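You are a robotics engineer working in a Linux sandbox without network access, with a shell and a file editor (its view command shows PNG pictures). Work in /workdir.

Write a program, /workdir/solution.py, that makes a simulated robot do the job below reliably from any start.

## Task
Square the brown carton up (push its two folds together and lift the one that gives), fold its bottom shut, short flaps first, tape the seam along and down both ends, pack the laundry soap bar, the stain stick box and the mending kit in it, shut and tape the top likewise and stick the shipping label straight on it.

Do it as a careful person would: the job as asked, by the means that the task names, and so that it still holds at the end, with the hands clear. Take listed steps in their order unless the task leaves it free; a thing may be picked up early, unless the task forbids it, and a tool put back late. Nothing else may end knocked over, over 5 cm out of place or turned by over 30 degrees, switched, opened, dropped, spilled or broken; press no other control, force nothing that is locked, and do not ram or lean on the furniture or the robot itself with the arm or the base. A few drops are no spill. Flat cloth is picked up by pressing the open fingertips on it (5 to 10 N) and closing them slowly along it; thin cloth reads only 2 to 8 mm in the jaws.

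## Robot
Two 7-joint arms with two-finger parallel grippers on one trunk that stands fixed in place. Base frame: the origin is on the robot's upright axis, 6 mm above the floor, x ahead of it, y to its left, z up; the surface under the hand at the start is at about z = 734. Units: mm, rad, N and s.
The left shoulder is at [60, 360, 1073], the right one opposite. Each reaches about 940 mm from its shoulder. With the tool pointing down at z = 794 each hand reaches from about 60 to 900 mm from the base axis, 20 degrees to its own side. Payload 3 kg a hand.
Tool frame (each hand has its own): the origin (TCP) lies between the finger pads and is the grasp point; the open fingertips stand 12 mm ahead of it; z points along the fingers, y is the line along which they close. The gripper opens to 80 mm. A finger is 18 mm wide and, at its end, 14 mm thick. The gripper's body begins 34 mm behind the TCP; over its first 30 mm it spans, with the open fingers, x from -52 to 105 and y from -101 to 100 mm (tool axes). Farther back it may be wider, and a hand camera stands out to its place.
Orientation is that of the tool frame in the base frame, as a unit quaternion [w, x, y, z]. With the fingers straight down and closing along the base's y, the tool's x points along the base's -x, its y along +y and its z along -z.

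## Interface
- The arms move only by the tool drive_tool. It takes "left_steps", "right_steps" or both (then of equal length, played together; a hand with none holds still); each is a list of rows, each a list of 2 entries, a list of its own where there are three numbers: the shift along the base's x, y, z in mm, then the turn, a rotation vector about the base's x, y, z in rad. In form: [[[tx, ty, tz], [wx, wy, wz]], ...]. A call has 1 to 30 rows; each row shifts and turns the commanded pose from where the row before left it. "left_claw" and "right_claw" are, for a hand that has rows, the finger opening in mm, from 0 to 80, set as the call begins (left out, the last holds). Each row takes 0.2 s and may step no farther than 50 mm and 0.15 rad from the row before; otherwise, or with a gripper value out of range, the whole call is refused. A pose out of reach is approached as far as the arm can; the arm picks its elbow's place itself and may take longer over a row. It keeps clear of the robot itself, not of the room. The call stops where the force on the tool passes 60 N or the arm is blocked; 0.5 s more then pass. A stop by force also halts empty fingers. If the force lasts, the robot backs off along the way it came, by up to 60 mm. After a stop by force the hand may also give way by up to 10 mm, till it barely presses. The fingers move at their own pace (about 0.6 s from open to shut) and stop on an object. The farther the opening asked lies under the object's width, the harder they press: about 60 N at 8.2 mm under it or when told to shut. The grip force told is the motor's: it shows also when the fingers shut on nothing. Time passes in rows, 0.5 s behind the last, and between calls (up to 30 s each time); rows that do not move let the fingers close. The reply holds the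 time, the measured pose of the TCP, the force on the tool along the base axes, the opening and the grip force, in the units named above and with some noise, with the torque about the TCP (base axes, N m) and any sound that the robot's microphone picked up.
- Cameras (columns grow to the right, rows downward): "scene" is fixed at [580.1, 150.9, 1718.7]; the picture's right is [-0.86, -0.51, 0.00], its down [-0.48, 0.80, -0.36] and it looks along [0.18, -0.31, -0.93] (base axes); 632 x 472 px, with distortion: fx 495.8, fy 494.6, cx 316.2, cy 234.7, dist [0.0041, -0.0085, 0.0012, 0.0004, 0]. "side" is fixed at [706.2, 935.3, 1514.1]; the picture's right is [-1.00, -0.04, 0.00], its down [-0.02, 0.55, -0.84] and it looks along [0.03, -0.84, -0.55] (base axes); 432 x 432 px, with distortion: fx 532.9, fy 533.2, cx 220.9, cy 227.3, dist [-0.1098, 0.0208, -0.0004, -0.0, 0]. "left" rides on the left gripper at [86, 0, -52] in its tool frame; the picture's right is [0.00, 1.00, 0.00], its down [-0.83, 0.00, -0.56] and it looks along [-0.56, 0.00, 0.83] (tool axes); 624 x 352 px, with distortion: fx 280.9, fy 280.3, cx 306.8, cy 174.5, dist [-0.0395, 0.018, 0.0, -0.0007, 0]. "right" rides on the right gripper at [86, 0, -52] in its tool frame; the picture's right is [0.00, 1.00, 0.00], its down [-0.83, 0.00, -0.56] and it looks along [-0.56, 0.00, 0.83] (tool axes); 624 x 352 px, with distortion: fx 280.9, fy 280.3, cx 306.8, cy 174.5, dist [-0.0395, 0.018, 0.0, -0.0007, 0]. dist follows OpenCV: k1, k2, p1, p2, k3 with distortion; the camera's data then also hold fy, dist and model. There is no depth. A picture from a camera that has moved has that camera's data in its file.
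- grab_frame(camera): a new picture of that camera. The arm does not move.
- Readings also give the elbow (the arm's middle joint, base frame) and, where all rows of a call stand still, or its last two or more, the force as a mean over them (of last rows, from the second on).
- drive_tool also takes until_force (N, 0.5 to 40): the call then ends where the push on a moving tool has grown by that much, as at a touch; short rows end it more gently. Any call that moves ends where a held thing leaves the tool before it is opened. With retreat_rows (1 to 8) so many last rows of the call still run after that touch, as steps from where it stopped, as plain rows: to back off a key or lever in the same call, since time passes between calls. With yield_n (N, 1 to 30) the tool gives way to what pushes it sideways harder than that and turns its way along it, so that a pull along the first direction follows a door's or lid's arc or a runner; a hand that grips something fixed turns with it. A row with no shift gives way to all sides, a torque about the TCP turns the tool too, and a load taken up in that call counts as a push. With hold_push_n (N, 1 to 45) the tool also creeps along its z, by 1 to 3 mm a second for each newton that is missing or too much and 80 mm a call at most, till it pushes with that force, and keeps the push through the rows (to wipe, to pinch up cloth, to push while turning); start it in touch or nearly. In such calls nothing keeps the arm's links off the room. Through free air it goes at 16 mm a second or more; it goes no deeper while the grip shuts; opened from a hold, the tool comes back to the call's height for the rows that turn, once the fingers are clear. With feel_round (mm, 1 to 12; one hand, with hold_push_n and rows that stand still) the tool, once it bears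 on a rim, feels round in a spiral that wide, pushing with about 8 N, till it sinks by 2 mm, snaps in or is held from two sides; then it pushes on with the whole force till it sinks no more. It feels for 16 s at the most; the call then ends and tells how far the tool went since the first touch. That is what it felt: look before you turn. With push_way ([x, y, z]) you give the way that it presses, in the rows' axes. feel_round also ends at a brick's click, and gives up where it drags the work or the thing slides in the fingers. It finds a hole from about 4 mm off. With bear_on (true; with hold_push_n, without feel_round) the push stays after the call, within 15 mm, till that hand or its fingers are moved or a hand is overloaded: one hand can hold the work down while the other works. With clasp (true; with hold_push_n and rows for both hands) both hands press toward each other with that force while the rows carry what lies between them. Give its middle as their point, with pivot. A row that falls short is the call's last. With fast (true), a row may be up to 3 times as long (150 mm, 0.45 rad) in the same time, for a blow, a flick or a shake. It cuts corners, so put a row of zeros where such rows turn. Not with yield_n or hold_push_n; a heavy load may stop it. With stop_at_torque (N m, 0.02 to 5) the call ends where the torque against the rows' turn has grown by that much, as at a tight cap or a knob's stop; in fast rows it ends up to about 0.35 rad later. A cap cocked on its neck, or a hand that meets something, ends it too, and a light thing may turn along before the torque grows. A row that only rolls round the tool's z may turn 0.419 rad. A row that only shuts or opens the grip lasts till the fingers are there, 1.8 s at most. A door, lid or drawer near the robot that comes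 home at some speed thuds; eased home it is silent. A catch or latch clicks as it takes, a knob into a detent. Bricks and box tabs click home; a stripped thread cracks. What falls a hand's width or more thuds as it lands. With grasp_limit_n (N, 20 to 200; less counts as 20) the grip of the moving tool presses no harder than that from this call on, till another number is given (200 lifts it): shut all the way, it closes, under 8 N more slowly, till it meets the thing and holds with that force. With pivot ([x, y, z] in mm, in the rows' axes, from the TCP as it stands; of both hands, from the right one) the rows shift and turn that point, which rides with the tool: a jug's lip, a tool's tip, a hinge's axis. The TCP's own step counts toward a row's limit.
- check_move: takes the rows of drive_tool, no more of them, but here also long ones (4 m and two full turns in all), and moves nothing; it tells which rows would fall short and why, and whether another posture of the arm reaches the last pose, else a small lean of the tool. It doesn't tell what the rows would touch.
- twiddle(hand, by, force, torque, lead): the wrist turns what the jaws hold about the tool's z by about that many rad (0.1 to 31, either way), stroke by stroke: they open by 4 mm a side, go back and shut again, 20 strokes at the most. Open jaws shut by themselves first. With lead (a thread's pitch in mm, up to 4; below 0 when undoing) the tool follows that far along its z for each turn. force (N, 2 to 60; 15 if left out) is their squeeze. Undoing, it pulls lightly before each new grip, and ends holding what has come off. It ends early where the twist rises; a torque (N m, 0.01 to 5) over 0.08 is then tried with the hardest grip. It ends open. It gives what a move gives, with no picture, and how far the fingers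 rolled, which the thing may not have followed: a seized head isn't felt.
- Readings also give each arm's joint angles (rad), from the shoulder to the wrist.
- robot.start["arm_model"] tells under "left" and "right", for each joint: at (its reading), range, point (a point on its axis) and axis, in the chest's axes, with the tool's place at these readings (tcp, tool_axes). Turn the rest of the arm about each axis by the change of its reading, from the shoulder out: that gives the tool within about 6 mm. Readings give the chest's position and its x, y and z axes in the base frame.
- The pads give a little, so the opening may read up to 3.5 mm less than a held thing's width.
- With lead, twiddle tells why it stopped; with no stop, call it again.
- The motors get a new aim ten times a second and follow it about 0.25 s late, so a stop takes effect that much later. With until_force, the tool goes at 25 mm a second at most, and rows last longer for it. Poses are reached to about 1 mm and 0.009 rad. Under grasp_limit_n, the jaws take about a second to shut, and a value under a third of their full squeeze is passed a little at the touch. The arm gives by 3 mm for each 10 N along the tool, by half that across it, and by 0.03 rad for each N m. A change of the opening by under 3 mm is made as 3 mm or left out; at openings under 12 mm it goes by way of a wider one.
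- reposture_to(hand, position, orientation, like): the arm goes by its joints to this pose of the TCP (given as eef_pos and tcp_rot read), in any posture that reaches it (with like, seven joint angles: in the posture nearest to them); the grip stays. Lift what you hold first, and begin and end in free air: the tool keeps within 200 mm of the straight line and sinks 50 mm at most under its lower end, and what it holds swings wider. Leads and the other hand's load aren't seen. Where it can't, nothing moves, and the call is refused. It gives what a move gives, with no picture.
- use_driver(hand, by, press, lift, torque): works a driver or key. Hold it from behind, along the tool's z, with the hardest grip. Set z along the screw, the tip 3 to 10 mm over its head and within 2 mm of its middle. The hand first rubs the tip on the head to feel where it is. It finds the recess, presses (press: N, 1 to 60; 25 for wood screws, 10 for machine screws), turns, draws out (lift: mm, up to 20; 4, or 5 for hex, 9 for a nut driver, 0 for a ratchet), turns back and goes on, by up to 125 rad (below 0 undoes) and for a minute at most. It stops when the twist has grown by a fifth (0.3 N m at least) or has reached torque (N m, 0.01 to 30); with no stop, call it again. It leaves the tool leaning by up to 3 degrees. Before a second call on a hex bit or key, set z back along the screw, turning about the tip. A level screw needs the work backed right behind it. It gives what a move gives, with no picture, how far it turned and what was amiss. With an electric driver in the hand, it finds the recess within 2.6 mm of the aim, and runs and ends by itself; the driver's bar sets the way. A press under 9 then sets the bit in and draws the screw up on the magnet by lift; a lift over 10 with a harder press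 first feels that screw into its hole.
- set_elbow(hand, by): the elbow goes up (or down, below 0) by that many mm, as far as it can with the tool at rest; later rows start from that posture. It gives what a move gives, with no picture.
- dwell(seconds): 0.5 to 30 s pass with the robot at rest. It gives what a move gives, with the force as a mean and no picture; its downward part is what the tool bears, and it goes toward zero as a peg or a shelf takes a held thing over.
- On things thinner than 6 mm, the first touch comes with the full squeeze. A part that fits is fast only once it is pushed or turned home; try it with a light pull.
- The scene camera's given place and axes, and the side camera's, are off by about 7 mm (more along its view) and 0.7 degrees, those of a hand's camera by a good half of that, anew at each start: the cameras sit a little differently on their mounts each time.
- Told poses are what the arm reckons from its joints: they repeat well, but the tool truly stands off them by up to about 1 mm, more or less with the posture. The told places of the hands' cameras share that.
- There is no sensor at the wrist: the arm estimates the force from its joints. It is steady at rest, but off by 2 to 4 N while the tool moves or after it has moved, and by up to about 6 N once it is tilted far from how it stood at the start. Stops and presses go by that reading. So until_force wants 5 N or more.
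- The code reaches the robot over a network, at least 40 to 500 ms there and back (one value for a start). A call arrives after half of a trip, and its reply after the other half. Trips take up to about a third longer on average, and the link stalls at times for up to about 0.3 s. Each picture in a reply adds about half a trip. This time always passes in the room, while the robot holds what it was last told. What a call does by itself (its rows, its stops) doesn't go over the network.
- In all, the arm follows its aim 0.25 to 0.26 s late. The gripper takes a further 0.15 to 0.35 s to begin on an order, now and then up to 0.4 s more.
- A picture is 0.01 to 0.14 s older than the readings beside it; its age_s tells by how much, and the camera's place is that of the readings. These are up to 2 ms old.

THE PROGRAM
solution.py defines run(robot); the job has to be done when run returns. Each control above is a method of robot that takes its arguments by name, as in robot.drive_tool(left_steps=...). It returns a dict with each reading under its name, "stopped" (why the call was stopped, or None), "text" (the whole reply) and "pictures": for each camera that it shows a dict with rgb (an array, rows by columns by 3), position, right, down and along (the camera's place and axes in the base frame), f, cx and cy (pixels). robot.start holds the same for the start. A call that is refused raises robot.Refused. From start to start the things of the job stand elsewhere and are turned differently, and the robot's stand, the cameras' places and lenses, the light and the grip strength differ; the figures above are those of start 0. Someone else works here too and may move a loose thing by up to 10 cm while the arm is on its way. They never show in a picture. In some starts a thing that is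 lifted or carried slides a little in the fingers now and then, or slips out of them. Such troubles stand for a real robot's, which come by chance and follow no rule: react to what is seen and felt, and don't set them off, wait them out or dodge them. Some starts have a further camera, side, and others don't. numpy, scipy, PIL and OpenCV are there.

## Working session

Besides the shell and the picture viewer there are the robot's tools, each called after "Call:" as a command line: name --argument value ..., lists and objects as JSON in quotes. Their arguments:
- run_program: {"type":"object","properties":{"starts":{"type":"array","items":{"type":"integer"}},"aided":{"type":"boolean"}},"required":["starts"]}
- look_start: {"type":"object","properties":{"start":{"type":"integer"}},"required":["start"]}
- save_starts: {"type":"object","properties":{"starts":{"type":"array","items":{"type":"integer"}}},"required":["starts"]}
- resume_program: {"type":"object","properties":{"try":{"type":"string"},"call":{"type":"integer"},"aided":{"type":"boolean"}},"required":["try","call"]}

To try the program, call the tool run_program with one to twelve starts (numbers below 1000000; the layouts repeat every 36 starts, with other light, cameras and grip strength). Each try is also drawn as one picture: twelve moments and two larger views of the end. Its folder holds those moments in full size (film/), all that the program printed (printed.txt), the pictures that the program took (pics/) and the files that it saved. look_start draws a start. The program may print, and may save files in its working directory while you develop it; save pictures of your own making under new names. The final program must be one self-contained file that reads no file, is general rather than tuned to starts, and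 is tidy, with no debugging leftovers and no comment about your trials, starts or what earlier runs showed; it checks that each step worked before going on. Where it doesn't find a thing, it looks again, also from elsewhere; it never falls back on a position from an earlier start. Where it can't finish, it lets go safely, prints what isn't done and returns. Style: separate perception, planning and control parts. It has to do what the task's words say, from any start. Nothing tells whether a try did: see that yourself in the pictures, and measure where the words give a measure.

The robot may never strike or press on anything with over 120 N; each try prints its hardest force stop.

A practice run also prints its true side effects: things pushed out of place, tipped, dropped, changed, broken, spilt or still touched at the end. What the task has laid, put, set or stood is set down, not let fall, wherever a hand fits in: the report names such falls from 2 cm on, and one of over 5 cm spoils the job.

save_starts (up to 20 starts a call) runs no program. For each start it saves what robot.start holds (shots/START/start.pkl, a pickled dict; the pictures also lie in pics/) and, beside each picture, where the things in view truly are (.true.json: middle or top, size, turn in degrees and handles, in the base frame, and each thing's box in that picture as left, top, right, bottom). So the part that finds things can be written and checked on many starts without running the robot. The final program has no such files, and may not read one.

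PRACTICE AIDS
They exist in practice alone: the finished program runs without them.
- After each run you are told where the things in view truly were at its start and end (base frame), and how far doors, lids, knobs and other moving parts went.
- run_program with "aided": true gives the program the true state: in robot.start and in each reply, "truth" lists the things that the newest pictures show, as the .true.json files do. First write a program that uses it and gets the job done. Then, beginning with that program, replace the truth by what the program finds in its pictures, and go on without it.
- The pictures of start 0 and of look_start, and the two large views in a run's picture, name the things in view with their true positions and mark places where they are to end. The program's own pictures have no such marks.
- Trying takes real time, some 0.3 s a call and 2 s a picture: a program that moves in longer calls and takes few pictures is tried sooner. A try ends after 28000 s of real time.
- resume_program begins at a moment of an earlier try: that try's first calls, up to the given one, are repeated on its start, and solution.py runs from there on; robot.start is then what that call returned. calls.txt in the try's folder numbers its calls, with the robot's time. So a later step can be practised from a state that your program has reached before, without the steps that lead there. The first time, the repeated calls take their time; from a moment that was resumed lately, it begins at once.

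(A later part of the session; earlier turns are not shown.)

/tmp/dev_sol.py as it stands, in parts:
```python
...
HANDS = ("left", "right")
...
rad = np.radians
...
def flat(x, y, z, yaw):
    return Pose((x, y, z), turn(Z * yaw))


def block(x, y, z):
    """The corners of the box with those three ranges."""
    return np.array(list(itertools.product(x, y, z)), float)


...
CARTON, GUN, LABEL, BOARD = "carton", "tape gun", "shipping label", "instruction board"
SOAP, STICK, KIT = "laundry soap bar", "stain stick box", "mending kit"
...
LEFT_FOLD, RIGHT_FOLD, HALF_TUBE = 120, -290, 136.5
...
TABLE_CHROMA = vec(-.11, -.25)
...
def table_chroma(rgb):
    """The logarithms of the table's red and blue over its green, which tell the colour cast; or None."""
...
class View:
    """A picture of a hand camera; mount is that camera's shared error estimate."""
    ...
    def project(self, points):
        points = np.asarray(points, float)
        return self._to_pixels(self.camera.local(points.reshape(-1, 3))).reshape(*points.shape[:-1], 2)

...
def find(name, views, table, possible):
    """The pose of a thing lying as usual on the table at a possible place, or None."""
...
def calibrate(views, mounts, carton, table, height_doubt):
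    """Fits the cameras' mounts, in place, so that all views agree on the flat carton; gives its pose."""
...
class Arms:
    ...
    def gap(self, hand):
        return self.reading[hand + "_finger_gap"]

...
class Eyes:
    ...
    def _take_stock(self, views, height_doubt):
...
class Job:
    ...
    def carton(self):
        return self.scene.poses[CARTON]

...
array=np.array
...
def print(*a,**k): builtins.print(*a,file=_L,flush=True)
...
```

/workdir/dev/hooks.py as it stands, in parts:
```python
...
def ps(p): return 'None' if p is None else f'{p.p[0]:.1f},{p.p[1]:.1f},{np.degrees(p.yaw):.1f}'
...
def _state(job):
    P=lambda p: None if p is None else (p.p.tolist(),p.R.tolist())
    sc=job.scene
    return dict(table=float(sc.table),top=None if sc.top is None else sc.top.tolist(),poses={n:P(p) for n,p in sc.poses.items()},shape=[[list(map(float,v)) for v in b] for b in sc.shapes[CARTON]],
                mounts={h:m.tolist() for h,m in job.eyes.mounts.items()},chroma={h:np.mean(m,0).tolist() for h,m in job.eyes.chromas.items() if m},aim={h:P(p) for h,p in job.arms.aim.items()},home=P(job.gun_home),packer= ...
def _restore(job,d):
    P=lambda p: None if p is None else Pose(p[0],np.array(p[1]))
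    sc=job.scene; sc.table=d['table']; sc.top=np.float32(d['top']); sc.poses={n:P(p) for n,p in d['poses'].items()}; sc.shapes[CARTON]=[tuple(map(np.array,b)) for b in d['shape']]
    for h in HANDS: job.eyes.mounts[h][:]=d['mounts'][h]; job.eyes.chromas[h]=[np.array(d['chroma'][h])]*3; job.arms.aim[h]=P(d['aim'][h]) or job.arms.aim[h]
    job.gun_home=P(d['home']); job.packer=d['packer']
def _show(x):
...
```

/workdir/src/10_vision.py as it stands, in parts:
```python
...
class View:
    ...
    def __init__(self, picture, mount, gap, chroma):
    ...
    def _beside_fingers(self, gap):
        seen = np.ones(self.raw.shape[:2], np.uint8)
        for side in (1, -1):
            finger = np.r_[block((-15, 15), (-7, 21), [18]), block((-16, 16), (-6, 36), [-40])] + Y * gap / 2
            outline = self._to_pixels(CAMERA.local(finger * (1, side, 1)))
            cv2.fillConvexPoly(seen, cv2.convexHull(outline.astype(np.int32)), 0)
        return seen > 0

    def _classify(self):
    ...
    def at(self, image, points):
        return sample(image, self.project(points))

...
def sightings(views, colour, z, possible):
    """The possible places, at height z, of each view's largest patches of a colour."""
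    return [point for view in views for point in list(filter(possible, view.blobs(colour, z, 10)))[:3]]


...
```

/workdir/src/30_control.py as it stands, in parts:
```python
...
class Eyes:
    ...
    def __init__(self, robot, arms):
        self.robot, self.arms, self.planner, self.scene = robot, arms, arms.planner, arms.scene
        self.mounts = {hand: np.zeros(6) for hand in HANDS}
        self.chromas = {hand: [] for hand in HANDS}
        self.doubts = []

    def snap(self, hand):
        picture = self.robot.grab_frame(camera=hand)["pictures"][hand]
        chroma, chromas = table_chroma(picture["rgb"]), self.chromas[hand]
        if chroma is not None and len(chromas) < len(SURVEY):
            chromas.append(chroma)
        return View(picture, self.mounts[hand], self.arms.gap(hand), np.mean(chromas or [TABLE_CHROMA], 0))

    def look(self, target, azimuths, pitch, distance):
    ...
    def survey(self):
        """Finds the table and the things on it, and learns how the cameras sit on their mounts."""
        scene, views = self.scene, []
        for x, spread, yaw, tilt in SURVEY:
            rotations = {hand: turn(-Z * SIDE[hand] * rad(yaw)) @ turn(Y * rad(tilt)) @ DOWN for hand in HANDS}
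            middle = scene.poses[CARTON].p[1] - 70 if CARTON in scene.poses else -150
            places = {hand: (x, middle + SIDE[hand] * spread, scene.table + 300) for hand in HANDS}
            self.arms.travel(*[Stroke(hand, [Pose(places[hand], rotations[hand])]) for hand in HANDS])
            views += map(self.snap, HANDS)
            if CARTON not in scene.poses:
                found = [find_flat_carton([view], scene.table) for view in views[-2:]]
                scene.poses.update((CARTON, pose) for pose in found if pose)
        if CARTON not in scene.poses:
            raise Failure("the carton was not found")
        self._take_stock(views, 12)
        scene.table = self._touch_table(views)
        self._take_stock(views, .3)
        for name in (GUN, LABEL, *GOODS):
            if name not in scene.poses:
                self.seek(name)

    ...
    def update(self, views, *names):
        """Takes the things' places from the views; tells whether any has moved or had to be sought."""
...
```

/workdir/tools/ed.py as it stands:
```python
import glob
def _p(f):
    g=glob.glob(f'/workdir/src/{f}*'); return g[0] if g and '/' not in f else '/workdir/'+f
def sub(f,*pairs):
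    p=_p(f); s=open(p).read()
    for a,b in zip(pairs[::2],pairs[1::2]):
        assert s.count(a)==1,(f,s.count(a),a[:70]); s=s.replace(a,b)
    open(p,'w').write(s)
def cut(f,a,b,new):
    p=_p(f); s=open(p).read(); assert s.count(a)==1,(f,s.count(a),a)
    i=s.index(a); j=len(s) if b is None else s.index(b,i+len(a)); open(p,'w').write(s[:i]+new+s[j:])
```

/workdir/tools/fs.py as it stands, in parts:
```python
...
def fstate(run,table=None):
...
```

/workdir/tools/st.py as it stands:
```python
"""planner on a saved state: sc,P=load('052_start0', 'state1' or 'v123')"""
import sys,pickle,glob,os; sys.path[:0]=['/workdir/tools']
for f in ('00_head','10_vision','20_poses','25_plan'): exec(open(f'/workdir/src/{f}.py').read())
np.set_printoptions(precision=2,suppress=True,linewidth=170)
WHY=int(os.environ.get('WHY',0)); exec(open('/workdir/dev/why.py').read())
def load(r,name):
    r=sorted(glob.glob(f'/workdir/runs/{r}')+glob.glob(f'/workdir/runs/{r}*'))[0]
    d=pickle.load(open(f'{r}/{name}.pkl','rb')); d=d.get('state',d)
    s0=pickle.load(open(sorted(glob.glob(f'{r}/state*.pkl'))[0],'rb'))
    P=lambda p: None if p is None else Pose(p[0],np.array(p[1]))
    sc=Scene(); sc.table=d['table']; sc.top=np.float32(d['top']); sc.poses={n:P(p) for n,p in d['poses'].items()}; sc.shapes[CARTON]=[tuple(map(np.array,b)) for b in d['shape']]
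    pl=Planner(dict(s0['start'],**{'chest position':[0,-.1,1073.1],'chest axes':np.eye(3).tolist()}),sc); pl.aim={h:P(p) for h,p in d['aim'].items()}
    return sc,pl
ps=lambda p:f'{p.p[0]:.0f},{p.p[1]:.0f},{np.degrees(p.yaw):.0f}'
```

View /tmp/m.png

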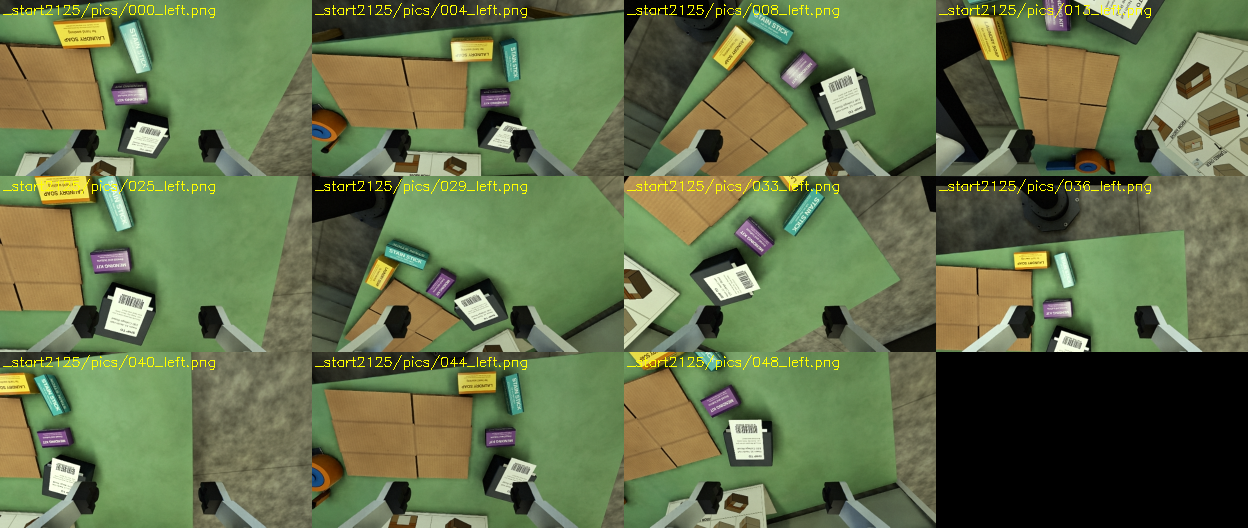

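```bash
cd /workdir && grep -n "def in_the_open" -B42 -A14 src/25_plan.py; grep -n "^def find(" -A42 src/10_vision.py; sed -n 394,449p src/30_control.py; cat tools/fs.py
```

```text
40-    points = np.vstack([np.linspace(a, b, int(np.linalg.norm(b - a) / 25) + 2)
41-                        for a, b in itertools.combinations(corners, 2) if np.count_nonzero(a - b) == 1])
42-    return np.c_[points, np.full(len(points), 3.)]
43-
44-
45-class Box(namedtuple("Box", "pose low high rounding", defaults=(0,))):
46-    def distance(self, points):
47-        def outside(beyond):
48-            return np.linalg.norm(np.maximum(beyond, 0), axis=-1) + np.minimum(beyond.max(-1), 0)
49-
50-        local = self.pose.local(points)
51-        beyond = np.maximum(self.low - local, local - self.high)
52-        return outside(np.stack([outside(beyond[..., :2]) - self.rounding, beyond[..., 2]], -1))
53-
54-
55-class Scene:
56-    """What is known of the table and the things on it."""
57-
58-    def __init__(self):
59-        self.table = 740.
60-        self.top = None
61-        self.poses = {}
62-        self.shapes = {name: [(size * (-.5, -.5, 0), size * (.5, .5, 1))] for name, size in GOODS.items()}
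63-        self.shapes[CARTON] = [((-HALF_TUBE, RIGHT_FOLD, 0), (HALF_TUBE, LEFT_FOLD, 14))]
64-        self.shapes[GUN] = [((-153, -30, 0), (0, -6, 47)), (GUN_HUB * (1, 1, 0), GUN_HUB, 54),
65-                            ((50, -63, 0), (154, -18, 58))]
66-        self.shapes[LABEL] = [((-33, -60, 0), (85, 60, FEEDER_HEIGHT)), ((-65, -40, 70), (0, 40, 77))]
67-
68-    def set_carton(self, pose, size):
69-        self.poses[CARTON] = pose
70-        self.shapes[CARTON] = [(np.multiply(size, (-.5, -.5, 0)), np.multiply(size, (.5, .5, 1)))]
71-
72-    def obstacles(self, *without):
73-        boxes = [Box(pose, *shape) for name, pose in self.poses.items() if name not in without + (BOARD,)
74-                 for shape in self.shapes[name]]
75-        if BOARD in self.poses:
76-            boxes.append(Box(self.poses[BOARD] @ Pose(0 * X, turn(Y * rad(23))), (0, -240, -50), (150, 240, 310)))
77-        return boxes
78-
79-    def over_table(self, point):
80-        return self.overhang(Pose(point), (0, 0)) < 40
81-
82:    def in_the_open(self, point):
83-        """Whether a point lies over the table, and not at or behind the board."""
84-        x, y, _ = self.poses[BOARD].local(point) if BOARD in self.poses else -X
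85-        return self.over_table(point) and (x < 0 or abs(y) > 300)
86-
87-    def overhang(self, pose, size):
88-        """How far a corner of that footprint reaches over the table's edge; below 0 where none does."""
89-        corners = pose(block((-size[0] / 2, size[0] / 2), (-size[1] / 2, size[1] / 2), [0]))
90-        return -min(cv2.pointPolygonTest(self.top, (x, y), True) for x, y, _ in corners)
91-
92-
93-class Arm:
94-    """The kinematics of one arm, for many postures at once."""
95-
96-    EASY = vec(.2, -.1, .1, 2.2, 0, 1, 0)
359:def find(name, views, table, possible):
360-    """The pose of a thing lying as usual on the table at a possible place, or None."""
361-    if name == CARTON:
362-        return find_flat_carton(views, table)
363-    colours, anchor, yaws = CLUES[name]
364-    points = [point for colour, height in colours.items()
365-              for point in sightings(views, colour, table + height, possible)]
366-    return locate(PARTS[name], guesses_at(points, anchor, yaws), views, table, least=.35 if name == GUN else .45)
367-
368-
369-def find_fallen(name, views, table, possible):
370-    """The pose of a thing that may lie on any face, or None."""
371-    colour, = CLUES[name][0]
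372-    found = []
373-    for lie, parts in FALLEN[name]:
374-        def model(values):
375-            return placed(parts, values, table)
376-
377-        guesses = []
378-        for middle in (part.corners.mean(0) for part in parts[:2]):
379-            guesses += guesses_at(sightings(views, colour, table + middle[2], possible), middle, range(0, 360, 15))
380-        if guesses:
381-            values, support, count = fit(model, search(model, guesses, (8, 8, .1), views), vec(8, 8, .1), views)
382-            score = support + .5 * filled(model(values), views) + .05 * (lie.R[2, 2] > .5)
383-            if score > .55 and count > 14:
384-                found.append((score, coverage(model(values), views), flat(*values[:2], table, values[2]) @ lie))
385-    most = max([1] + [covered for _, covered, _ in found])
386-    return max(found, key=lambda entry: entry[0] + entry[1] / most, default=[None])[-1]
387-
388-
389-def ground_map(views, colour, points):
390-    """The share of the views seeing each point that show the colour there."""
391-    seeing = sum(view.at(view.seen, points) for view in views)
392-    return sum(view.at(view.colours[colour], points) for view in views) / np.maximum(seeing, 1)
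393-
394-
395-def ground_grid(table):
396-    return np.stack(np.meshgrid(np.arange(250, 1300, 4.), np.arange(-900, 700, 4.), [table]), -1)[:, :, 0]
397-
398-
399-def front_edge(points):
400-    """The middle of the line, about across the robot's view, that most points are on; x leads away from the robot."""
401-    def members(angle):
    def seek(self, name):
        """Looks for a thing from place after place."""
        scene, hand = self.scene, "right" if name in (GUN, CARTON) else "left"
        middle = scene.poses[name].p if name in scene.poses else scene.poses[CARTON].p + Y * SIDE[hand] * 300
        level = scene.table + (60 if name == GUN else 10)
        if self.arms.gap(hand) <= 3:
            self.arms.jaws(hand, 20)
        for shift, azimuth, pitch, distance in SEARCH:
            views = self.look(vec(*middle[:2] + shift, level), {hand: (azimuth, azimuth / 2, 0)}, pitch, distance)
            found = (self._inspect(name, hand, views, level) if name in FALLEN
                     else find(name, views, scene.table, scene.in_the_open))
            if found:
                return self._place(name, found)
        raise Missing(f"the {name} was not found")

    def _inspect(self, name, hand, views, level):
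        """Looks from two more sides where a thing that may have fallen, or its colour, shows; its pose, or None."""
        def pose_seen():
            for view in views if name == GUN else []:
                view.overlook_card(scene.poses[CARTON](block(*zip(*scene.shapes[CARTON][0]))))
            return find_fallen(name, views, scene.table, possible)

        scene = self.scene
        possible = scene.over_table if name == GUN else scene.in_the_open
        spots = sightings(views, *CLUES[name][0], level, possible)
        if not spots:
            return None
        if found := pose_seen():
            spots[0] = views[0].on_level(views[0].project(found(20 * Z)), level)
        for side in (1, -1):
            views += self.look(spots[0], {hand: side * vec(60, 40, 80, 20)}, 56, 350)
        return pose_seen()

    def round_carton(self, height, hands=HANDS):
        """A view of the carton from each hand's side."""
        return self.look(self.scene.poses[CARTON].p + Z * height,
                         {hand: -SIDE[hand] * vec(50, 35, 65) for hand in hands}, 48, 430)

    def measure_standing(self, height, long_flaps=(), short_flaps=(), hands=HANDS):
        """Updates the standing carton's place from new views; the flaps' angles are as expected."""
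        for _ in range(2):
            views = self.round_carton(height / 2 + 30, hands)
            found = fit_standing(views, self.scene.poses[CARTON], height, long_flaps, short_flaps)
            if found:
                top = height + FLAP * cos(min(found.long_flaps, default=90))
                self.scene.set_carton(found.pose, (2 * HALF_LONG, 2 * HALF_WIDE, top))
                return found, views
        raise Failure("the carton does not stand as it should")

    def label_on_feeder(self):
        views = self.look(self.scene.poses[LABEL].p, {"left": (0, -25, 25)}, 70, 330)
        return find(LABEL, views, self.scene.table, self.scene.in_the_open)

    def laid_label(self):
        return laid_label(self.measure_standing(SHUT_HEIGHT)[1], self.scene.poses[CARTON])

"""survey state of a final-build run from its pics: sc,P,V=fstate(run); V('668_left',gap)"""
from st import *
import json
from mont import mont
from fv import draw
def fstate(run,table=None):
    names=sorted(os.path.basename(f)[:-4] for f in glob.glob(f'/workdir/runs/{run}/pics/*.png'))
    names=sorted([n for n in names if not n.startswith('000')],key=lambda n:int(n.split('_')[0]))
    def raw(n):
        d=json.load(open(f'/workdir/runs/{run}/pics/{n}.json')); d['rgb']=cv2.imread(f'/workdir/runs/{run}/pics/{n}.png')[:,:,::-1]; return d
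    mounts={h:np.zeros(6) for h in HANDS}; ch={h:[] for h in HANDS}
    def V(n,gap=80):
        d=raw(n); h=n.split('_')[1]; c=table_chroma(d['rgb'])
        if c is not None and len(ch[h])<len(SURVEY): ch[h].append(c)
        return View(d,mounts[h],gap,np.mean(ch[h] or [TABLE_CHROMA],0))
    views=[V(n) for n in names[:2*len(SURVEY)]]
    sc,P=load('113_start2042','state1'); sc.poses={}
    c=next(p for v in views if (p:=find_flat_carton([v],740.)))
    c=calibrate(views,list(mounts.values()),c,740.,12)
    if table: c=calibrate(views,list(mounts.values()),c,table,.3)
    sc.table=c.p[2]; sc.poses[CARTON]=c; sc.top=find_table_top(views,sc.table); sc.shapes[CARTON]=Scene().shapes[CARTON]
    for name in (BOARD, GUN, LABEL, *GOODS):
        f=find_board(views, sc.table) if name == BOARD else find(name, views, sc.table, sc.in_the_open)
        if f: sc.poses[name]=f
    V.names=names; V.views=views; V.ch=ch
    return sc,P,V
def mkstate(run,sc,V,call,step,home=None,packer=None):
    """writes runs/RUN/stateSTEP.pkl for ./build from=RUN:STEP"""
    Q=lambda p: None if p is None else (p.p.tolist(),p.R.tolist())
    start=pickle.load(open('/workdir/runs/129_start2088/state1.pkl','rb'))['start']
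    pickle.dump(dict(table=float(sc.table),top=sc.top.tolist(),poses={n:Q(p) for n,p in sc.poses.items()},shape=[[list(map(float,v)) for v in b] for b in sc.shapes[CARTON]],
      mounts={h:v.mount.tolist() for h,v in zip(HANDS,V.views)},chroma={h:np.mean(m,0).tolist() for h,m in V.ch.items()},aim={h:None for h in HANDS},home=Q(home),packer=packer,call=call,step=step,start=start),open(f'/workdir/runs/{run}/state{step}.pkl','wb'))
```

```bash
cd /workdir && grep -n "^class View" -A75 src/10_vision.py | sed 's/^[0-9]*-//' ; grep -n "^def sightings" -A20 src/10_vision.py| sed 's/^[0-9]*-//'; grep -n "^def locate" -A16 src/10_vision.py| sed 's/^[0-9]*-//'; grep -n "^CLUES" -A8 src/10_vision.py; ./py - <<'EOF'
from fs import *
sc,P,V=fstate('142_start2125')
print(sc.table,{n:(p.p.round(),round(np.degrees(p.yaw))) for n,p in sc.poses.items()}); print(sc.top)
for v in V.views: print(np.round(sightings([v],'yellow',sc.table+20,lambda p:True)).tolist())
print(np.round(sightings(V.views,'yellow',sc.table+20,sc.in_the_open)).tolist())
ims=[]
for v in [V.views[0],V.views[2],V.views[1],V('036_left')]:
    ims.append(cv2.resize((v.colours['yellow']*255).astype(np.uint8),None,fx=.5,fy=.5))
cv2.imwrite('/tmp/m.png',np.hstack(ims))
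EOF
```

```text
53:class View:
    """A picture of a hand camera; mount is that camera's shared error estimate."""

    def __init__(self, picture, mount, gap, chroma):
        self.raw = picture["rgb"].astype(np.float32) / 255
        self.told = Pose(picture["position"], np.c_[picture["right"], picture["down"], picture["along"]])
        self.focal = vec(picture["f"], picture.get("fy", picture["f"]))
        self.centre = vec(picture["cx"], picture["cy"])
        self.dist = vec(*picture.get("dist", [0] * 5))
        self.mount = mount
        red, blue = np.exp(TABLE_CHROMA - chroma)
        self.rgb = cv2.GaussianBlur(self.raw * np.float32([red, 1, blue]), (0, 0), .8)
        self.seen = self._beside_fingers(gap)
        self.colours = self._classify()
        self._evidence = {}

    def _beside_fingers(self, gap):
        seen = np.ones(self.raw.shape[:2], np.uint8)
        for side in (1, -1):
            finger = np.r_[block((-15, 15), (-7, 21), [18]), block((-16, 16), (-6, 36), [-40])] + Y * gap / 2
            outline = self._to_pixels(CAMERA.local(finger * (1, side, 1)))
            cv2.fillConvexPoly(seen, cv2.convexHull(outline.astype(np.int32)), 0)
        return seen > 0

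    def _classify(self):
        hue, saturation, value = cv2.split(cv2.cvtColor(self.rgb, cv2.COLOR_RGB2HSV))
        found = {name: (hue >= low) & (hue < high) & (saturation > least) & (value > .07)
                 for name, (low, high, least) in HUES.items()}
        level = np.median(value[found["table"]]) if found["table"].any() else .6
        found["lit table"] = found["table"] & (value > .55 * level) & (saturation > .14)
        found["dark"] = ~found["table"] & (value < .35 * level)
        found["pale"] = (saturation < .33) & (value > np.where(found["table"], 1.35, .9) * level)
        white = np.where(found["table"], (saturation < .22) & (value > 1.3 * level),
                         (saturation < .32) & (value > .95 * level))
        found["white"] = cv2.morphologyEx(white.astype(np.uint8), cv2.MORPH_CLOSE, np.ones((3, 3))) > 0
        return {name: mask & self.seen for name, mask in found.items()}

    def evidence(self, stuff):
        """For each pixel, from -1 to 1, how much it looks like that stuff."""
        if stuff not in self._evidence:
            other, weights = EVIDENCE[stuff]
            image = np.float32(other) * self.seen
            for colour, weight in weights.items():
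                image[self.colours[colour]] = weight
            self._evidence[stuff] = image
        return self._evidence[stuff]

    def overlook_card(self, corners):
        """Leaves the card within those corners out of what is seen."""
        within = cv2.fillConvexPoly(np.uint8(0 * self.seen), cv2.convexHull(np.int32(self.project(corners))), 1)
        self.seen &= (within == 0) | ~self.colours["brown"]
        self.colours, self._evidence = self._classify(), {}

    @property
    def camera(self):
        return self.told @ Pose(self.mount[:3], turn(self.mount[3:]))

    def _to_pixels(self, points):
        x, y = np.clip(points[:, :2] / np.maximum(points[:, 2:], 1), -3, 3).T
        k1, k2, p1, p2, k3 = self.dist
        r = np.minimum(x * x + y * y, 2.2)
        gain = 1 + r * (k1 + r * (k2 + r * k3))
        bent = np.c_[x * gain + 2 * p1 * x * y + p2 * (r + 2 * x * x), y * gain + 2 * p2 * x * y + p1 * (r + 2 * y * y)]
        return bent * self.focal + self.centre

    def project(self, points):
        points = np.asarray(points, float)
        return self._to_pixels(self.camera.local(points.reshape(-1, 3))).reshape(*points.shape[:-1], 2)

    def outlines(self, parts, stuff):
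        return [self.project(part.corners) for part in parts if part.stuff == stuff and part.faces(self)]

    def on_level(self, pixel, z):
        """The point at height z that shows at that pixel."""
        matrix = np.r_[np.c_[np.diag(self.focal), self.centre], [Z]]
        x, y = cv2.undistortPoints(np.float64([[pixel]]), matrix, self.dist).ravel()
354:def sightings(views, colour, z, possible):
    """The possible places, at height z, of each view's largest patches of a colour."""
    return [point for view in views for point in list(filter(possible, view.blobs(colour, z, 10)))[:3]]


def find(name, views, table, possible):
    """The pose of a thing lying as usual on the table at a possible place, or None."""
    if name == CARTON:
        return find_flat_carton(views, table)
    colours, anchor, yaws = CLUES[name]
    points = [point for colour, height in colours.items()
              for point in sightings(views, colour, table + height, possible)]
    return locate(PARTS[name], guesses_at(points, anchor, yaws), views, table, least=.35 if name == GUN else .45)


def find_fallen(name, views, table, possible):
    """The pose of a thing that may lie on any face, or None."""
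    colour, = CLUES[name][0]
    found = []
    for lie, parts in FALLEN[name]:
        def model(values):
320:def locate(parts, guesses, views, table, step=8., least=.45):
    """The pose on the table at which the parts match the views, or None."""
    def model(values):
        return placed(parts, values, table)

    if not len(guesses):
        return None
    size = np.ptp(np.vstack([part.corners for part in parts]), axis=0).max()
    rough = search(model, guesses, (step, step, 2 * step / size), views)
    found = fit(model, rough, vec(15, 15, .2), views)
    if found.support < least or found.count < 14 or filled(model(found.values), views) < .15:
        return None
    return flat(found.values[0], found.values[1], table, found.values[2])


def guesses_at(points, anchor, yaws):
    """Poses at which a thing's point anchor lies at one of the points."""
347:CLUES = {SOAP: ({"yellow": 20}, 0 * X, range(0, 180, 20)),
348-         STICK: ({"teal": 20}, 0 * X, range(0, 180, 20)),
349-         KIT: ({"purple": 20}, 0 * X, range(0, 180, 20)),
350-         GUN: ({"blue": GUN_HUB[2]}, GUN_HUB, range(-180, 180, 6)),
351-         LABEL: ({"white": FEEDER_HEIGHT, "dark": 45}, 0 * X, range(-60, 61, 15))}
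352-
353-
354-def sightings(views, colour, z, possible):
355-    """The possible places, at height z, of each view's largest patches of a colour."""
749.3541077338285 {'carton': (array([585.,   7., 749.]), -3), 'instruction board': (array([888., -20., 749.]), -5), 'tape gun': (array([ 646., -375.,  749.]), 9), 'shipping label': (array([678., 250., 749.]), -19), 'stain stick box': (array([452., 238., 749.]), 15), 'mending kit': (array([574., 213., 749.]), 94)}
[[ 330.58  606.79]
 [ 465.33 -885.43]
 [1215.68 -817.67]
 [1080.93  674.55]]
[[395.0, 140.0, 769.0]]
[]
[[1093.0, 320.0, 769.0]]
[[402.0, 78.0, 769.0]]
[[461.0, 121.0, 769.0]]
[]
[[395.0, 140.0, 769.0], [1093.0, 320.0, 769.0], [402.0, 78.0, 769.0], [461.0, 121.0, 769.0]]
```

View /tmp/m.png

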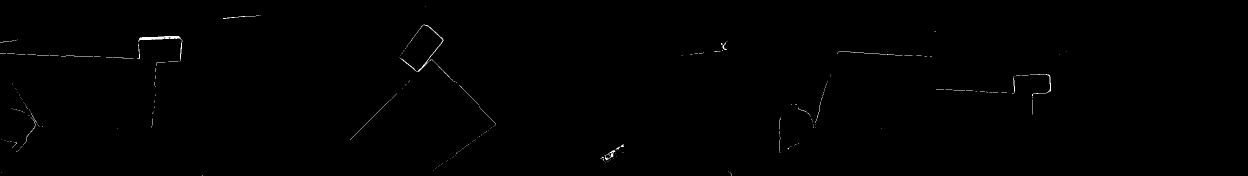

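```bash
cd /workdir && sed -n 8,52p src/10_vision.py; grep -n "yellow" src/*.py | cut -c1-170; ls shots | wc -l; ls shots | tr '\n' ' '; ls shots/$(ls shots | head -1)/pics
```

```text
HUES = {"table": (68, 146, .09), "brown": (8, 42, .30), "amber": (36, 42, .6), "yellow": (42, 64, .33),
        "mint": (120, 197, .14), "teal": (138, 197, .25), "blue": (198, 245, .28), "purple": (255, 330, .15)}
EVIDENCE = {
    "anything": (1, {}),
    "card": (-.6, {"table": -1, "yellow": .3, "brown": 1}),
    "blue": (-1, {"blue": 1}),
    "handle": (-1, {"brown": -.2, "blue": 1}),
    "roll": (-.3, {"table": -1, "brown": 1, "blue": .3}),
    "label": (-1, {"white": 1}),
    "feeder": (.3, {"table": -1, "brown": -1, "yellow": -1, "white": .3, "dark": 1}),
    SOAP: (-.4, {"table": -1, "pale": .5, "brown": -.05, "amber": .7, "purple": -1, "teal": -1, "yellow": 1}),
    STICK: (-.2, {"table": -1, "pale": .5, "brown": -1, "yellow": -1, "purple": -1, "mint": .5, "teal": 1}),
    KIT: (-.2, {"table": -1, "pale": .5, "brown": -1, "yellow": -1, "teal": -1, "purple": 1}),
}

Fit = namedtuple("Fit", "values support count")


class Part(namedtuple("Part", "stuff corners one_sided", defaults=(False,))):
    """A convex piece of a model. A one-sided one is flat, and shows from where its corners run anticlockwise.

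    A piece of no stuff may look like anything, and hides the others.
    """

    def moved(self, pose):
        return self._replace(corners=pose(self.corners))

    def faces(self, view):
        a, b, c = self.corners[:3]
        return not self.one_sided or np.cross(b - a, c - b) @ (view.told.p - a) > 0


def table_chroma(rgb):
    """The logarithms of the table's red and blue over its green, which tell the colour cast; or None."""
    small = cv2.resize(rgb, None, fx=.125, fy=.125, interpolation=cv2.INTER_AREA).reshape(-1, 3) / 255 + .02
    lit = small[(small[:, 1] > .2) & (small[:, 1] < .98)]
    chroma = np.log(lit[:, [0, 2]] / lit[:, 1:2])
    table = chroma[np.argsort(chroma @ (2, 1))[:len(small) // 5]]
    for _ in range(3):
        if len(table) < .08 * len(small):
            return None
        table = chroma[np.linalg.norm(chroma - np.median(table, 0), axis=1) < .09]
    return np.median(table, 0)


src/10_vision.py:8:HUES = {"table": (68, 146, .09), "brown": (8, 42, .30), "amber": (36, 42, .6), "yellow": (42, 64, .33),
src/10_vision.py:12:    "card": (-.6, {"table": -1, "yellow": .3, "brown": 1}),
src/10_vision.py:17:    "feeder": (.3, {"table": -1, "brown": -1, "yellow": -1, "white": .3, "dark": 1}),
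src/10_vision.py:18:    SOAP: (-.4, {"table": -1, "pale": .5, "brown": -.05, "amber": .7, "purple": -1, "teal": -1, "yellow": 1}),
src/10_vision.py:19:    STICK: (-.2, {"table": -1, "pale": .5, "brown": -1, "yellow": -1, "purple": -1, "mint": .5, "teal": 1}),
src/10_vision.py:20:    KIT: (-.2, {"table": -1, "pale": .5, "brown": -1, "yellow": -1, "teal": -1, "purple": 1}),
src/10_vision.py:347:CLUES = {SOAP: ({"yellow": 20}, 0 * X, range(0, 180, 20)),
76
0 1 10 1000 1001 1002 1003 1004 1005 1006 1007 1008 1009 1010 1011 1012 1013 1014 1015 1016 1017 1018 1019 1020 1021 1022 1023 1024 1025 1026 1027 1028 1029 1030 1031 1032 1033 1034 1035 1036 1037 1038 1039 11 12 13 14 15 16 17 18 19 2 20 21 22 23 24 25 26 27 28 29 3 30 31 32 33 34 35 4 5 6 7 8 9 000_left.json
000_left.png
000_left.true.json
000_right.json
000_right.png
000_right.true.json
000_scene.json
000_scene.png
000_scene.true.json
000_side.json
000_side.png
000_side.true.json
```

Call:
save_starts --starts '[2125,3000,3001,3002,3003,3004,3005,3006,3007,3008,3009,3010,3011,3012,3013,3014,3015,3016,3017,3018]'

```text
shots/2125: start.pkl, pics/000_scene.true.json, pics/000_right.true.json, pics/000_left.true.json, pics/000_side.true.json
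shots/3000: start.pkl, pics/000_scene.true.json, pics/000_right.true.json, pics/000_left.true.json, pics/000_side.true.json
shots/3001: start.pkl, pics/000_scene.true.json, pics/000_right.true.json, pics/000_left.true.json, pics/000_side.true.json
shots/3002: start.pkl, pics/000_scene.true.json, pics/000_right.true.json, pics/000_left.true.json, pics/000_side.true.json
shots/3003: start.pkl, pics/000_scene.true.json, pics/000_right.true.json, pics/000_left.true.json, pics/000_side.true.json
shots/3004: start.pkl, pics/000_scene.true.json, pics/000_right.true.json, pics/000_left.true.json, pics/000_side.true.json
shots/3005: start.pkl, pics/000_scene.true.json, pics/000_right.true.json, pics/000_left.true.json, pics/000_side.true.json
shots/3006: start.pkl, pics/000_scene.true.json, pics/000_right.true.json, pics/000_left.true.json, pics/000_side.true.json
shots/3007: start.pkl, pics/000_scene.true.json, pics/000_right.true.json, pics/000_left.true.json, pics/000_side.true.json
shots/3008: start.pkl, pics/000_scene.true.json, pics/000_right.true.json, pics/000_left.true.json, pics/000_side.true.json
shots/3009: start.pkl, pics/000_scene.true.json, pics/000_right.true.json, pics/000_left.true.json, pics/000_side.true.json
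shots/3010: start.pkl, pics/000_scene.true.json, pics/000_right.true.json, pics/000_left.true.json, pics/000_side.true.json
shots/3011: start.pkl, pics/000_scene.true.json, pics/000_right.true.json, pics/000_left.true.json, pics/000_side.true.json
shots/3012: start.pkl, pics/000_scene.true.json, pics/000_right.true.json, pics/000_left.true.json, pics/000_side.true.json
shots/3013: start.pkl, pics/000_scene.true.json, pics/000_right.true.json, pics/000_left.true.json, pics/000_side.true.json
shots/3014: start.pkl, pics/000_scene.true.json, pics/000_right.true.json, pics/000_left.true.json, pics/000_side.true.json
shots/3015: start.pkl, pics/000_scene.true.json, pics/000_right.true.json, pics/000_left.true.json, pics/000_side.true.json
shots/3016: start.pkl, pics/000_scene.true.json, pics/000_right.true.json, pics/000_left.true.json, pics/000_side.true.json
shots/3017: start.pkl, pics/000_scene.true.json, pics/000_right.true.json, pics/000_left.true.json, pics/000_side.true.json
shots/3018: start.pkl, pics/000_scene.true.json, pics/000_right.true.json, pics/000_left.true.json, pics/000_side.true.json
```

```bash
cd /workdir && cat > tools/hu.py <<'EOF'
from st import *
import json
rows=[]
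for d in sorted(glob.glob('/workdir/shots/*'),key=lambda s:int(s.split('/')[-1])):
    for h in ('left',):
        p=json.load(open(f'{d}/pics/000_{h}.json')); p['rgb']=cv2.imread(f'{d}/pics/000_{h}.png')[:,:,::-1]
        T=json.load(open(f'{d}/pics/000_{h}.true.json')); T=T.get('things',T) if isinstance(T,dict) else T; T={t['name']:t for t in T}
        c=table_chroma(p['rgb'])
        if c is None or SOAP not in T or 'brown carton' not in T: continue
        v=View(p,np.zeros(6),80,c); hsv=cv2.cvtColor(v.rgb,cv2.COLOR_RGB2HSV)
        def sample(t,lo,hi,z):
            g=np.stack(np.meshgrid(np.linspace(lo[0],hi[0],25),np.linspace(lo[1],hi[1],15),[z]),-1).reshape(-1,3)
            px=np.int32(v.project(flat(*t['centre'],rad(t['yaw']))(g))); ok=(px[:,0]>=0)&(px[:,0]<624)&(px[:,1]>=0)&(px[:,1]<352); px=px[ok]; px=px[v.seen[px[:,1],px[:,0]]]
            return hsv[px[:,1],px[:,0]] if len(px)>100 else None
        s=sample(T[SOAP],(-38,-17),(38,17),17); k=sample(T['brown carton'],(-100,-110),(100,110),10)
        if s is None or k is None: continue
        rows.append((np.median(s[:,0]),int(d.split('/')[-1]),np.percentile(s[:,0],15),np.median(s[:,1]),np.median(k[:,0]),np.percentile(k[:,0],97),np.median(k[:,1]),*(c-TABLE_CHROMA)))
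R=np.array(sorted(rows)); np.set_printoptions(precision=2,suppress=True,linewidth=150)
print('soap hue, start, p15, sat | card hue, p97, sat | cast',len(R)); print(R[:10]); print(R[-4:]); print(np.percentile(R,[0,5,50,95,100],axis=0)); print('gap',np.percentile(R[:,0]-R[:,4],[0,5,50,95,100]),np.corrcoef(R[:,0],R[:,4])[0,1])
EOF
./py tools/hu.py
```

```text
soap hue, start, p15, sat | card hue, p97, sat | cast 81
[[  39.56 2125.     37.01    0.67   21.17   22.26    0.54   -0.19   -0.2 ]
 [  40.28 3014.     37.49    0.54   31.6    32.07    0.56   -0.09    0.  ]
 [  40.98    5.     40.12    0.57   27.77   28.86    0.56   -0.13   -0.2 ]
 [  41.88 1027.     41.02    0.58   29.22   29.99    0.59   -0.13   -0.13]
 [  43.14   24.     41.15    0.6    29.52   30.35    0.57   -0.07   -0.05]
 [  43.18 1020.     40.53    0.48   28.15   29.12    0.51   -0.09   -0.09]
 [  43.47 1031.     36.86    0.45   25.54   26.73    0.52   -0.11   -0.01]
 [  43.71 1029.     41.95    0.61   31.2    32.24    0.57   -0.01    0.01]
 [  43.76   32.     42.99    0.61   30.84   31.87    0.57   -0.11    0.03]
 [  43.82 1026.     42.79    0.58   30.45   31.23    0.59   -0.05    0.03]]
[[  57.04 1024.     52.62    0.55   37.82   39.23    0.56    0.02    0.03]
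 [  57.98 1007.     50.77    0.44   38.88   40.77    0.48    0.03   -0.02]
 [  62.3    29.     55.43    0.6    33.92   34.9     0.54    0.05    0.05]
 [  69.77 3018.     60.9     0.38   38.73   39.98    0.51    0.08    0.03]]
[[  39.56    0.     36.86    0.34   21.17   22.26    0.46   -0.19   -0.27]
 [  43.14    4.     39.55    0.43   25.54   26.73    0.48   -0.15   -0.15]
 [  47.67 1013.     45.13    0.56   31.6    32.66    0.54   -0.04    0.01]
 [  54.99 3013.     51.34    0.63   38.32   39.98    0.59    0.07    0.11]
 [  69.77 3018.     60.9     0.7    39.42   40.77    0.63    0.13    0.16]]
gap [ 8.68 11.87 16.47 20.74 31.04] 0.6886454051337344
```

```bash
cd /workdir && grep -n "def at(" -A8 src/10_vision.py; sed -n 1,8p src/10_vision.py; cat tools/st.py | head -20; ./py - <<'EOF'
from ed import *
sub('10_vision','''    def __init__(self, picture, mount, gap, chroma):
''','''    def __init__(self, picture, mount, gap, chroma, card_hue=CARD_HUE):
''','''        self.rgb = cv2.GaussianBlur(self.raw * np.float32([red, 1, blue]), (0, 0), .8)
        self.seen = self._beside_fingers(gap)
        self.colours = self._classify()
        self._evidence = {}
''','''        overexposed = self.raw * (self.raw > .97)
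        self.rgb = cv2.GaussianBlur(np.maximum(self.raw * np.float32([red, 1, blue]), overexposed), (0, 0), .8)
        self.hsv = cv2.split(cv2.cvtColor(self.rgb, cv2.COLOR_RGB2HSV))
        self.seen = self._beside_fingers(gap)
        self.sort_colours(card_hue)
''','''    def _classify(self):
        hue, saturation, value = cv2.split(cv2.cvtColor(self.rgb, cv2.COLOR_RGB2HSV))
        found = {name: (hue >= low) & (hue < high) & (saturation > least) & (value > .07)
                 for name, (low, high, least) in HUES.items()}
''','''    def sort_colours(self, card_hue):
        """Marks where each colour shows; a brown that is clearly yellower than the card counts as yellow, too."""
        hue, saturation, value = self.hsv
        found = {name: (hue >= low) & (hue < high) & (saturation > least) & (value > .07)
                 for name, (low, high, least) in HUES.items()}
        found["yellow"] |= found["brown"] & (hue > card_hue + 7)
''','''        return {name: mask & self.seen for name, mask in found.items()}
''','''        self.colours = {name: mask & self.seen for name, mask in found.items()}
        self.card_hue, self._evidence = card_hue, {}
''','''        self.colours, self._evidence = self._classify(), {}
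''','''        self.sort_colours(self.card_hue)
''','''def ground_map(views, colour, points):
''','''def card_hue(views, carton):
    """The hue in which the views show the flat carton."""
    points = carton(block(np.linspace(-110, 110, 12), np.linspace(RIGHT_FOLD + 30, LEFT_FOLD - 30, 16), [12]))
    hues = np.hstack([view.at(view.hsv[0], points)[view.at(view.colours["brown"], points) > .99] for view in views])
    return np.median(hues) if len(hues) > 60 else CARD_HUE


def ground_map(views, colour, points):
''','''HUES = {"table"''','''CARD_HUE = 35
HUES = {"table"''')
sub('30_control','''        self.doubts = []
''','''        self.card_hues = {hand: CARD_HUE for hand in HANDS}
        self.doubts = []
''','''        return View(picture, self.mounts[hand], self.arms.gap(hand), np.mean(chromas or [TABLE_CHROMA], 0))
''','''        chroma = np.mean(chromas or [TABLE_CHROMA], 0)
        return View(picture, self.mounts[hand], self.arms.gap(hand), chroma, self.card_hues[hand])
''','''        self._take_stock(views, 12)
''','''        for hand, taken in zip(HANDS, (views[::2], views[1::2])):
            self.card_hues[hand] = card_hue(taken, scene.poses[CARTON])
            for view in taken:
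                view.sort_colours(self.card_hues[hand])
        self._take_stock(views, 12)
''','''and learns how the cameras sit on their mounts."""''','''and learns how the cameras sit and how they show colours."""')
EOF
```

```text
132:    def at(self, image, points):
133-        return sample(image, self.project(points))
134-
135-    def blobs(self, colour, z, most=3, least=90):
136-        """Where the largest patches of a colour lie, if they are at height z."""
137-        mask = cv2.morphologyEx(self.colours[colour].astype(np.uint8), cv2.MORPH_OPEN, np.ones((3, 3)))
138-        _, _, stats, middles = cv2.connectedComponentsWithStats(cv2.dilate(mask, np.ones((5, 5))))
139-        order = 1 + np.argsort(-stats[1:, cv2.CC_STAT_AREA])[:most]
140-        return [self.on_level(middles[k], z) for k in order if stats[k, cv2.CC_STAT_AREA] > least]

# ----------------------------------------------------------------------------
# Perception: pictures, colours, and models fitted to outlines
# ----------------------------------------------------------------------------

TABLE_CHROMA = vec(-.11, -.25)
# For each colour, its range of hues and its least saturation.
HUES = {"table": (68, 146, .09), "brown": (8, 42, .30), "amber": (36, 42, .6), "yellow": (42, 64, .33),
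"""planner on a saved state: sc,P=load('052_start0', 'state1' or 'v123')"""
import sys,pickle,glob,os; sys.path[:0]=['/workdir/tools']
for f in ('00_head','10_vision','20_poses','25_plan'): exec(open(f'/workdir/src/{f}.py').read())
np.set_printoptions(precision=2,suppress=True,linewidth=170)
WHY=int(os.environ.get('WHY',0)); exec(open('/workdir/dev/why.py').read())
def load(r,name):
    r=sorted(glob.glob(f'/workdir/runs/{r}')+glob.glob(f'/workdir/runs/{r}*'))[0]
    d=pickle.load(open(f'{r}/{name}.pkl','rb')); d=d.get('state',d)
    s0=pickle.load(open(sorted(glob.glob(f'{r}/state*.pkl'))[0],'rb'))
    P=lambda p: None if p is None else Pose(p[0],np.array(p[1]))
    sc=Scene(); sc.table=d['table']; sc.top=np.float32(d['top']); sc.poses={n:P(p) for n,p in d['poses'].items()}; sc.shapes[CARTON]=[tuple(map(np.array,b)) for b in d['shape']]
    pl=Planner(dict(s0['start'],**{'chest position':[0,-.1,1073.1],'chest axes':np.eye(3).tolist()}),sc); pl.aim={h:P(p) for h,p in d['aim'].items()}
    return sc,pl
ps=lambda p:f'{p.p[0]:.0f},{p.p[1]:.0f},{np.degrees(p.yaw):.0f}'  File "<stdin>", line 51
    ''','''and learns how the cameras sit on their mounts."""''','''and learns how the cameras sit and how they show colours."""')
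                                                                 ^
SyntaxError: unterminated triple-quoted string literal (detected at line 51)
```

```bash
cd /workdir && ./py - <<'EOF'
from ed import *
sub('10_vision','''    def __init__(self, picture, mount, gap, chroma):
''','''    def __init__(self, picture, mount, gap, chroma, card_hue=CARD_HUE):
''','''        self.rgb = cv2.GaussianBlur(self.raw * np.float32([red, 1, blue]), (0, 0), .8)
        self.seen = self._beside_fingers(gap)
        self.colours = self._classify()
        self._evidence = {}
''','''        overexposed = self.raw * (self.raw > .97)
        self.rgb = cv2.GaussianBlur(np.maximum(self.raw * np.float32([red, 1, blue]), overexposed), (0, 0), .8)
        self.hsv = cv2.split(cv2.cvtColor(self.rgb, cv2.COLOR_RGB2HSV))
        self.seen = self._beside_fingers(gap)
        self.sort_colours(card_hue)
''','''    def _classify(self):
        hue, saturation, value = cv2.split(cv2.cvtColor(self.rgb, cv2.COLOR_RGB2HSV))
        found = {name: (hue >= low) & (hue < high) & (saturation > least) & (value > .07)
                 for name, (low, high, least) in HUES.items()}
''','''    def sort_colours(self, card_hue):
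        """Marks where each colour shows; a brown that is clearly yellower than the card counts as yellow, too."""
        hue, saturation, value = self.hsv
        found = {name: (hue >= low) & (hue < high) & (saturation > least) & (value > .07)
                 for name, (low, high, least) in HUES.items()}
        found["yellow"] |= found["brown"] & (hue > card_hue + 7)
''','''        return {name: mask & self.seen for name, mask in found.items()}
''','''        self.colours = {name: mask & self.seen for name, mask in found.items()}
        self.card_hue, self._evidence = card_hue, {}
''','''        self.colours, self._evidence = self._classify(), {}
''','''        self.sort_colours(self.card_hue)
''','''def ground_map(views, colour, points):
''','''def flat_carton_hue(views, carton):
    points = carton(block(np.linspace(-110, 110, 12), np.linspace(RIGHT_FOLD + 30, LEFT_FOLD - 30, 16), [12]))
    hues = np.hstack([view.at(view.hsv[0], points)[view.at(view.colours["brown"], points) > .99] for view in views])
    return np.median(hues) if len(hues) > 60 else CARD_HUE


def ground_map(views, colour, points):
''','''# For each colour, its range''','''CARD_HUE = 35
# For each colour, its range''')
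sub('30_control','''        self.doubts = []
''','''        self.card_hues = {hand: CARD_HUE for hand in HANDS}
        self.doubts = []
''','''        return View(picture, self.mounts[hand], self.arms.gap(hand), np.mean(chromas or [TABLE_CHROMA], 0))
''','''        chroma = np.mean(chromas or [TABLE_CHROMA], 0)
        return View(picture, self.mounts[hand], self.arms.gap(hand), chroma, self.card_hues[hand])
''','''        self._take_stock(views, 12)
''','''        for hand, taken in zip(HANDS, (views[::2], views[1::2])):
            self.card_hues[hand] = flat_carton_hue(taken, scene.poses[CARTON])
            for view in taken:
                view.sort_colours(self.card_hues[hand])
        self._take_stock(views, 12)
''','learns how the cameras sit on their mounts.','learns how the cameras sit and how they show colours.')
EOF
grep -n "_classify" src/*.py; grep -n "self.doubts = \[\]" src/30_control.py
./py - <<'EOF'
s=open('/workdir/tools/fs.py').read()
s=s.replace("return View(d,mounts[h],gap,np.mean(ch[h] or [TABLE_CHROMA],0))","return View(d,mounts[h],gap,np.mean(ch[h] or [TABLE_CHROMA],0),hu[h])").replace("ch={h:[] for h in HANDS}","ch={h:[] for h in HANDS}; hu={h:CARD_HUE for h in HANDS}")
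s=s.replace("    c=calibrate(views,list(mounts.values()),c,740.,12)","    for h,t in zip(HANDS,(views[::2],views[1::2])):\n        hu[h]=flat_carton_hue(t,c)\n        for v in t: v.sort_colours(hu[h])\n    c=calibrate(views,list(mounts.values()),c,740.,12)").replace("V.ch=ch","V.ch=ch; V.hu=hu").replace("aim={h:None","hues={h:float(x) for h,x in V.hu.items()},aim={h:None")
open('/workdir/tools/fs.py','w').write(s)
s=open('/workdir/dev/hooks.py').read()
s=s.replace("aim={h:P(p) for h,p in job.arms.aim.items()}","hues={h:float(x) for h,x in job.eyes.card_hues.items()},aim={h:P(p) for h,p in job.arms.aim.items()}").replace("    job.gun_home=P(d['home'])","    job.eyes.card_hues.update(d.get('hues',{}))\n    job.gun_home=P(d['home'])")
open('/workdir/dev/hooks.py','w').write(s)
EOF
cat > tools/hu2.py <<'EOF'
from fs import *
bad=0;errs=[]
for d in sorted(glob.glob('/workdir/shots/*'),key=lambda s:int(s.split('/')[-1])):
    p=json.load(open(f'{d}/pics/000_left.json')); p['rgb']=cv2.imread(f'{d}/pics/000_left.png')[:,:,::-1]
    T=json.load(open(f'{d}/pics/000_left.true.json')); T=T.get('things',T) if isinstance(T,dict) else T; T={t['name']:t for t in T}
    c=table_chroma(p['rgb'])
    if c is None or SOAP not in T or 'brown carton' not in T: continue
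    v=View(p,np.zeros(6),80,c); k=T['brown carton']; table=T[SOAP]['centre'][2]-17
    px=v.project(T[SOAP]['centre'])
    if not (30<px[0]<594 and 30<px[1]<250): continue
    h=flat_carton_hue([v,v,v],flat(*k['centre'][:2],table,rad(k['yaw']+90))); e=[]
    for hue in (CARD_HUE,h):
        v.sort_colours(hue); f=find(SOAP,[v],table,lambda q:q[0]<T[SOAP]['centre'][0]+200)
        e.append(999 if f is None else np.linalg.norm(f.p[:2]-T[SOAP]['centre'][:2]))
    errs.append(e)
    if max(e)>12 or abs(e[0]-e[1])>2: print(d[-4:],round(float(h)),np.round(e,1))
print(len(errs),np.median(errs,0))
sc,P,V=fstate('142_start2125'); print(V.hu,{n:ps(p) for n,p in sc.poses.items()})
EOF
time ./py tools/hu2.py
```

```text
278:        self.doubts = []
s/27 34 [13.9 13.9]
s/30 34 [999 999]
1031 25 [12.  12.1]
77 [5.62 5.65]
{'left': np.float32(21.590374), 'right': np.float32(22.854431)} {'carton': '585,7,-3', 'instruction board': '888,-20,-5', 'tape gun': '646,-375,9', 'shipping label': '678,250,-19', 'stain stick box': '452,238,15', 'laundry soap bar': '423,140,92', 'mending kit': '574,213,94'}
real	0m10.174s
user	0m10.168s
sys	0m0.108s
```

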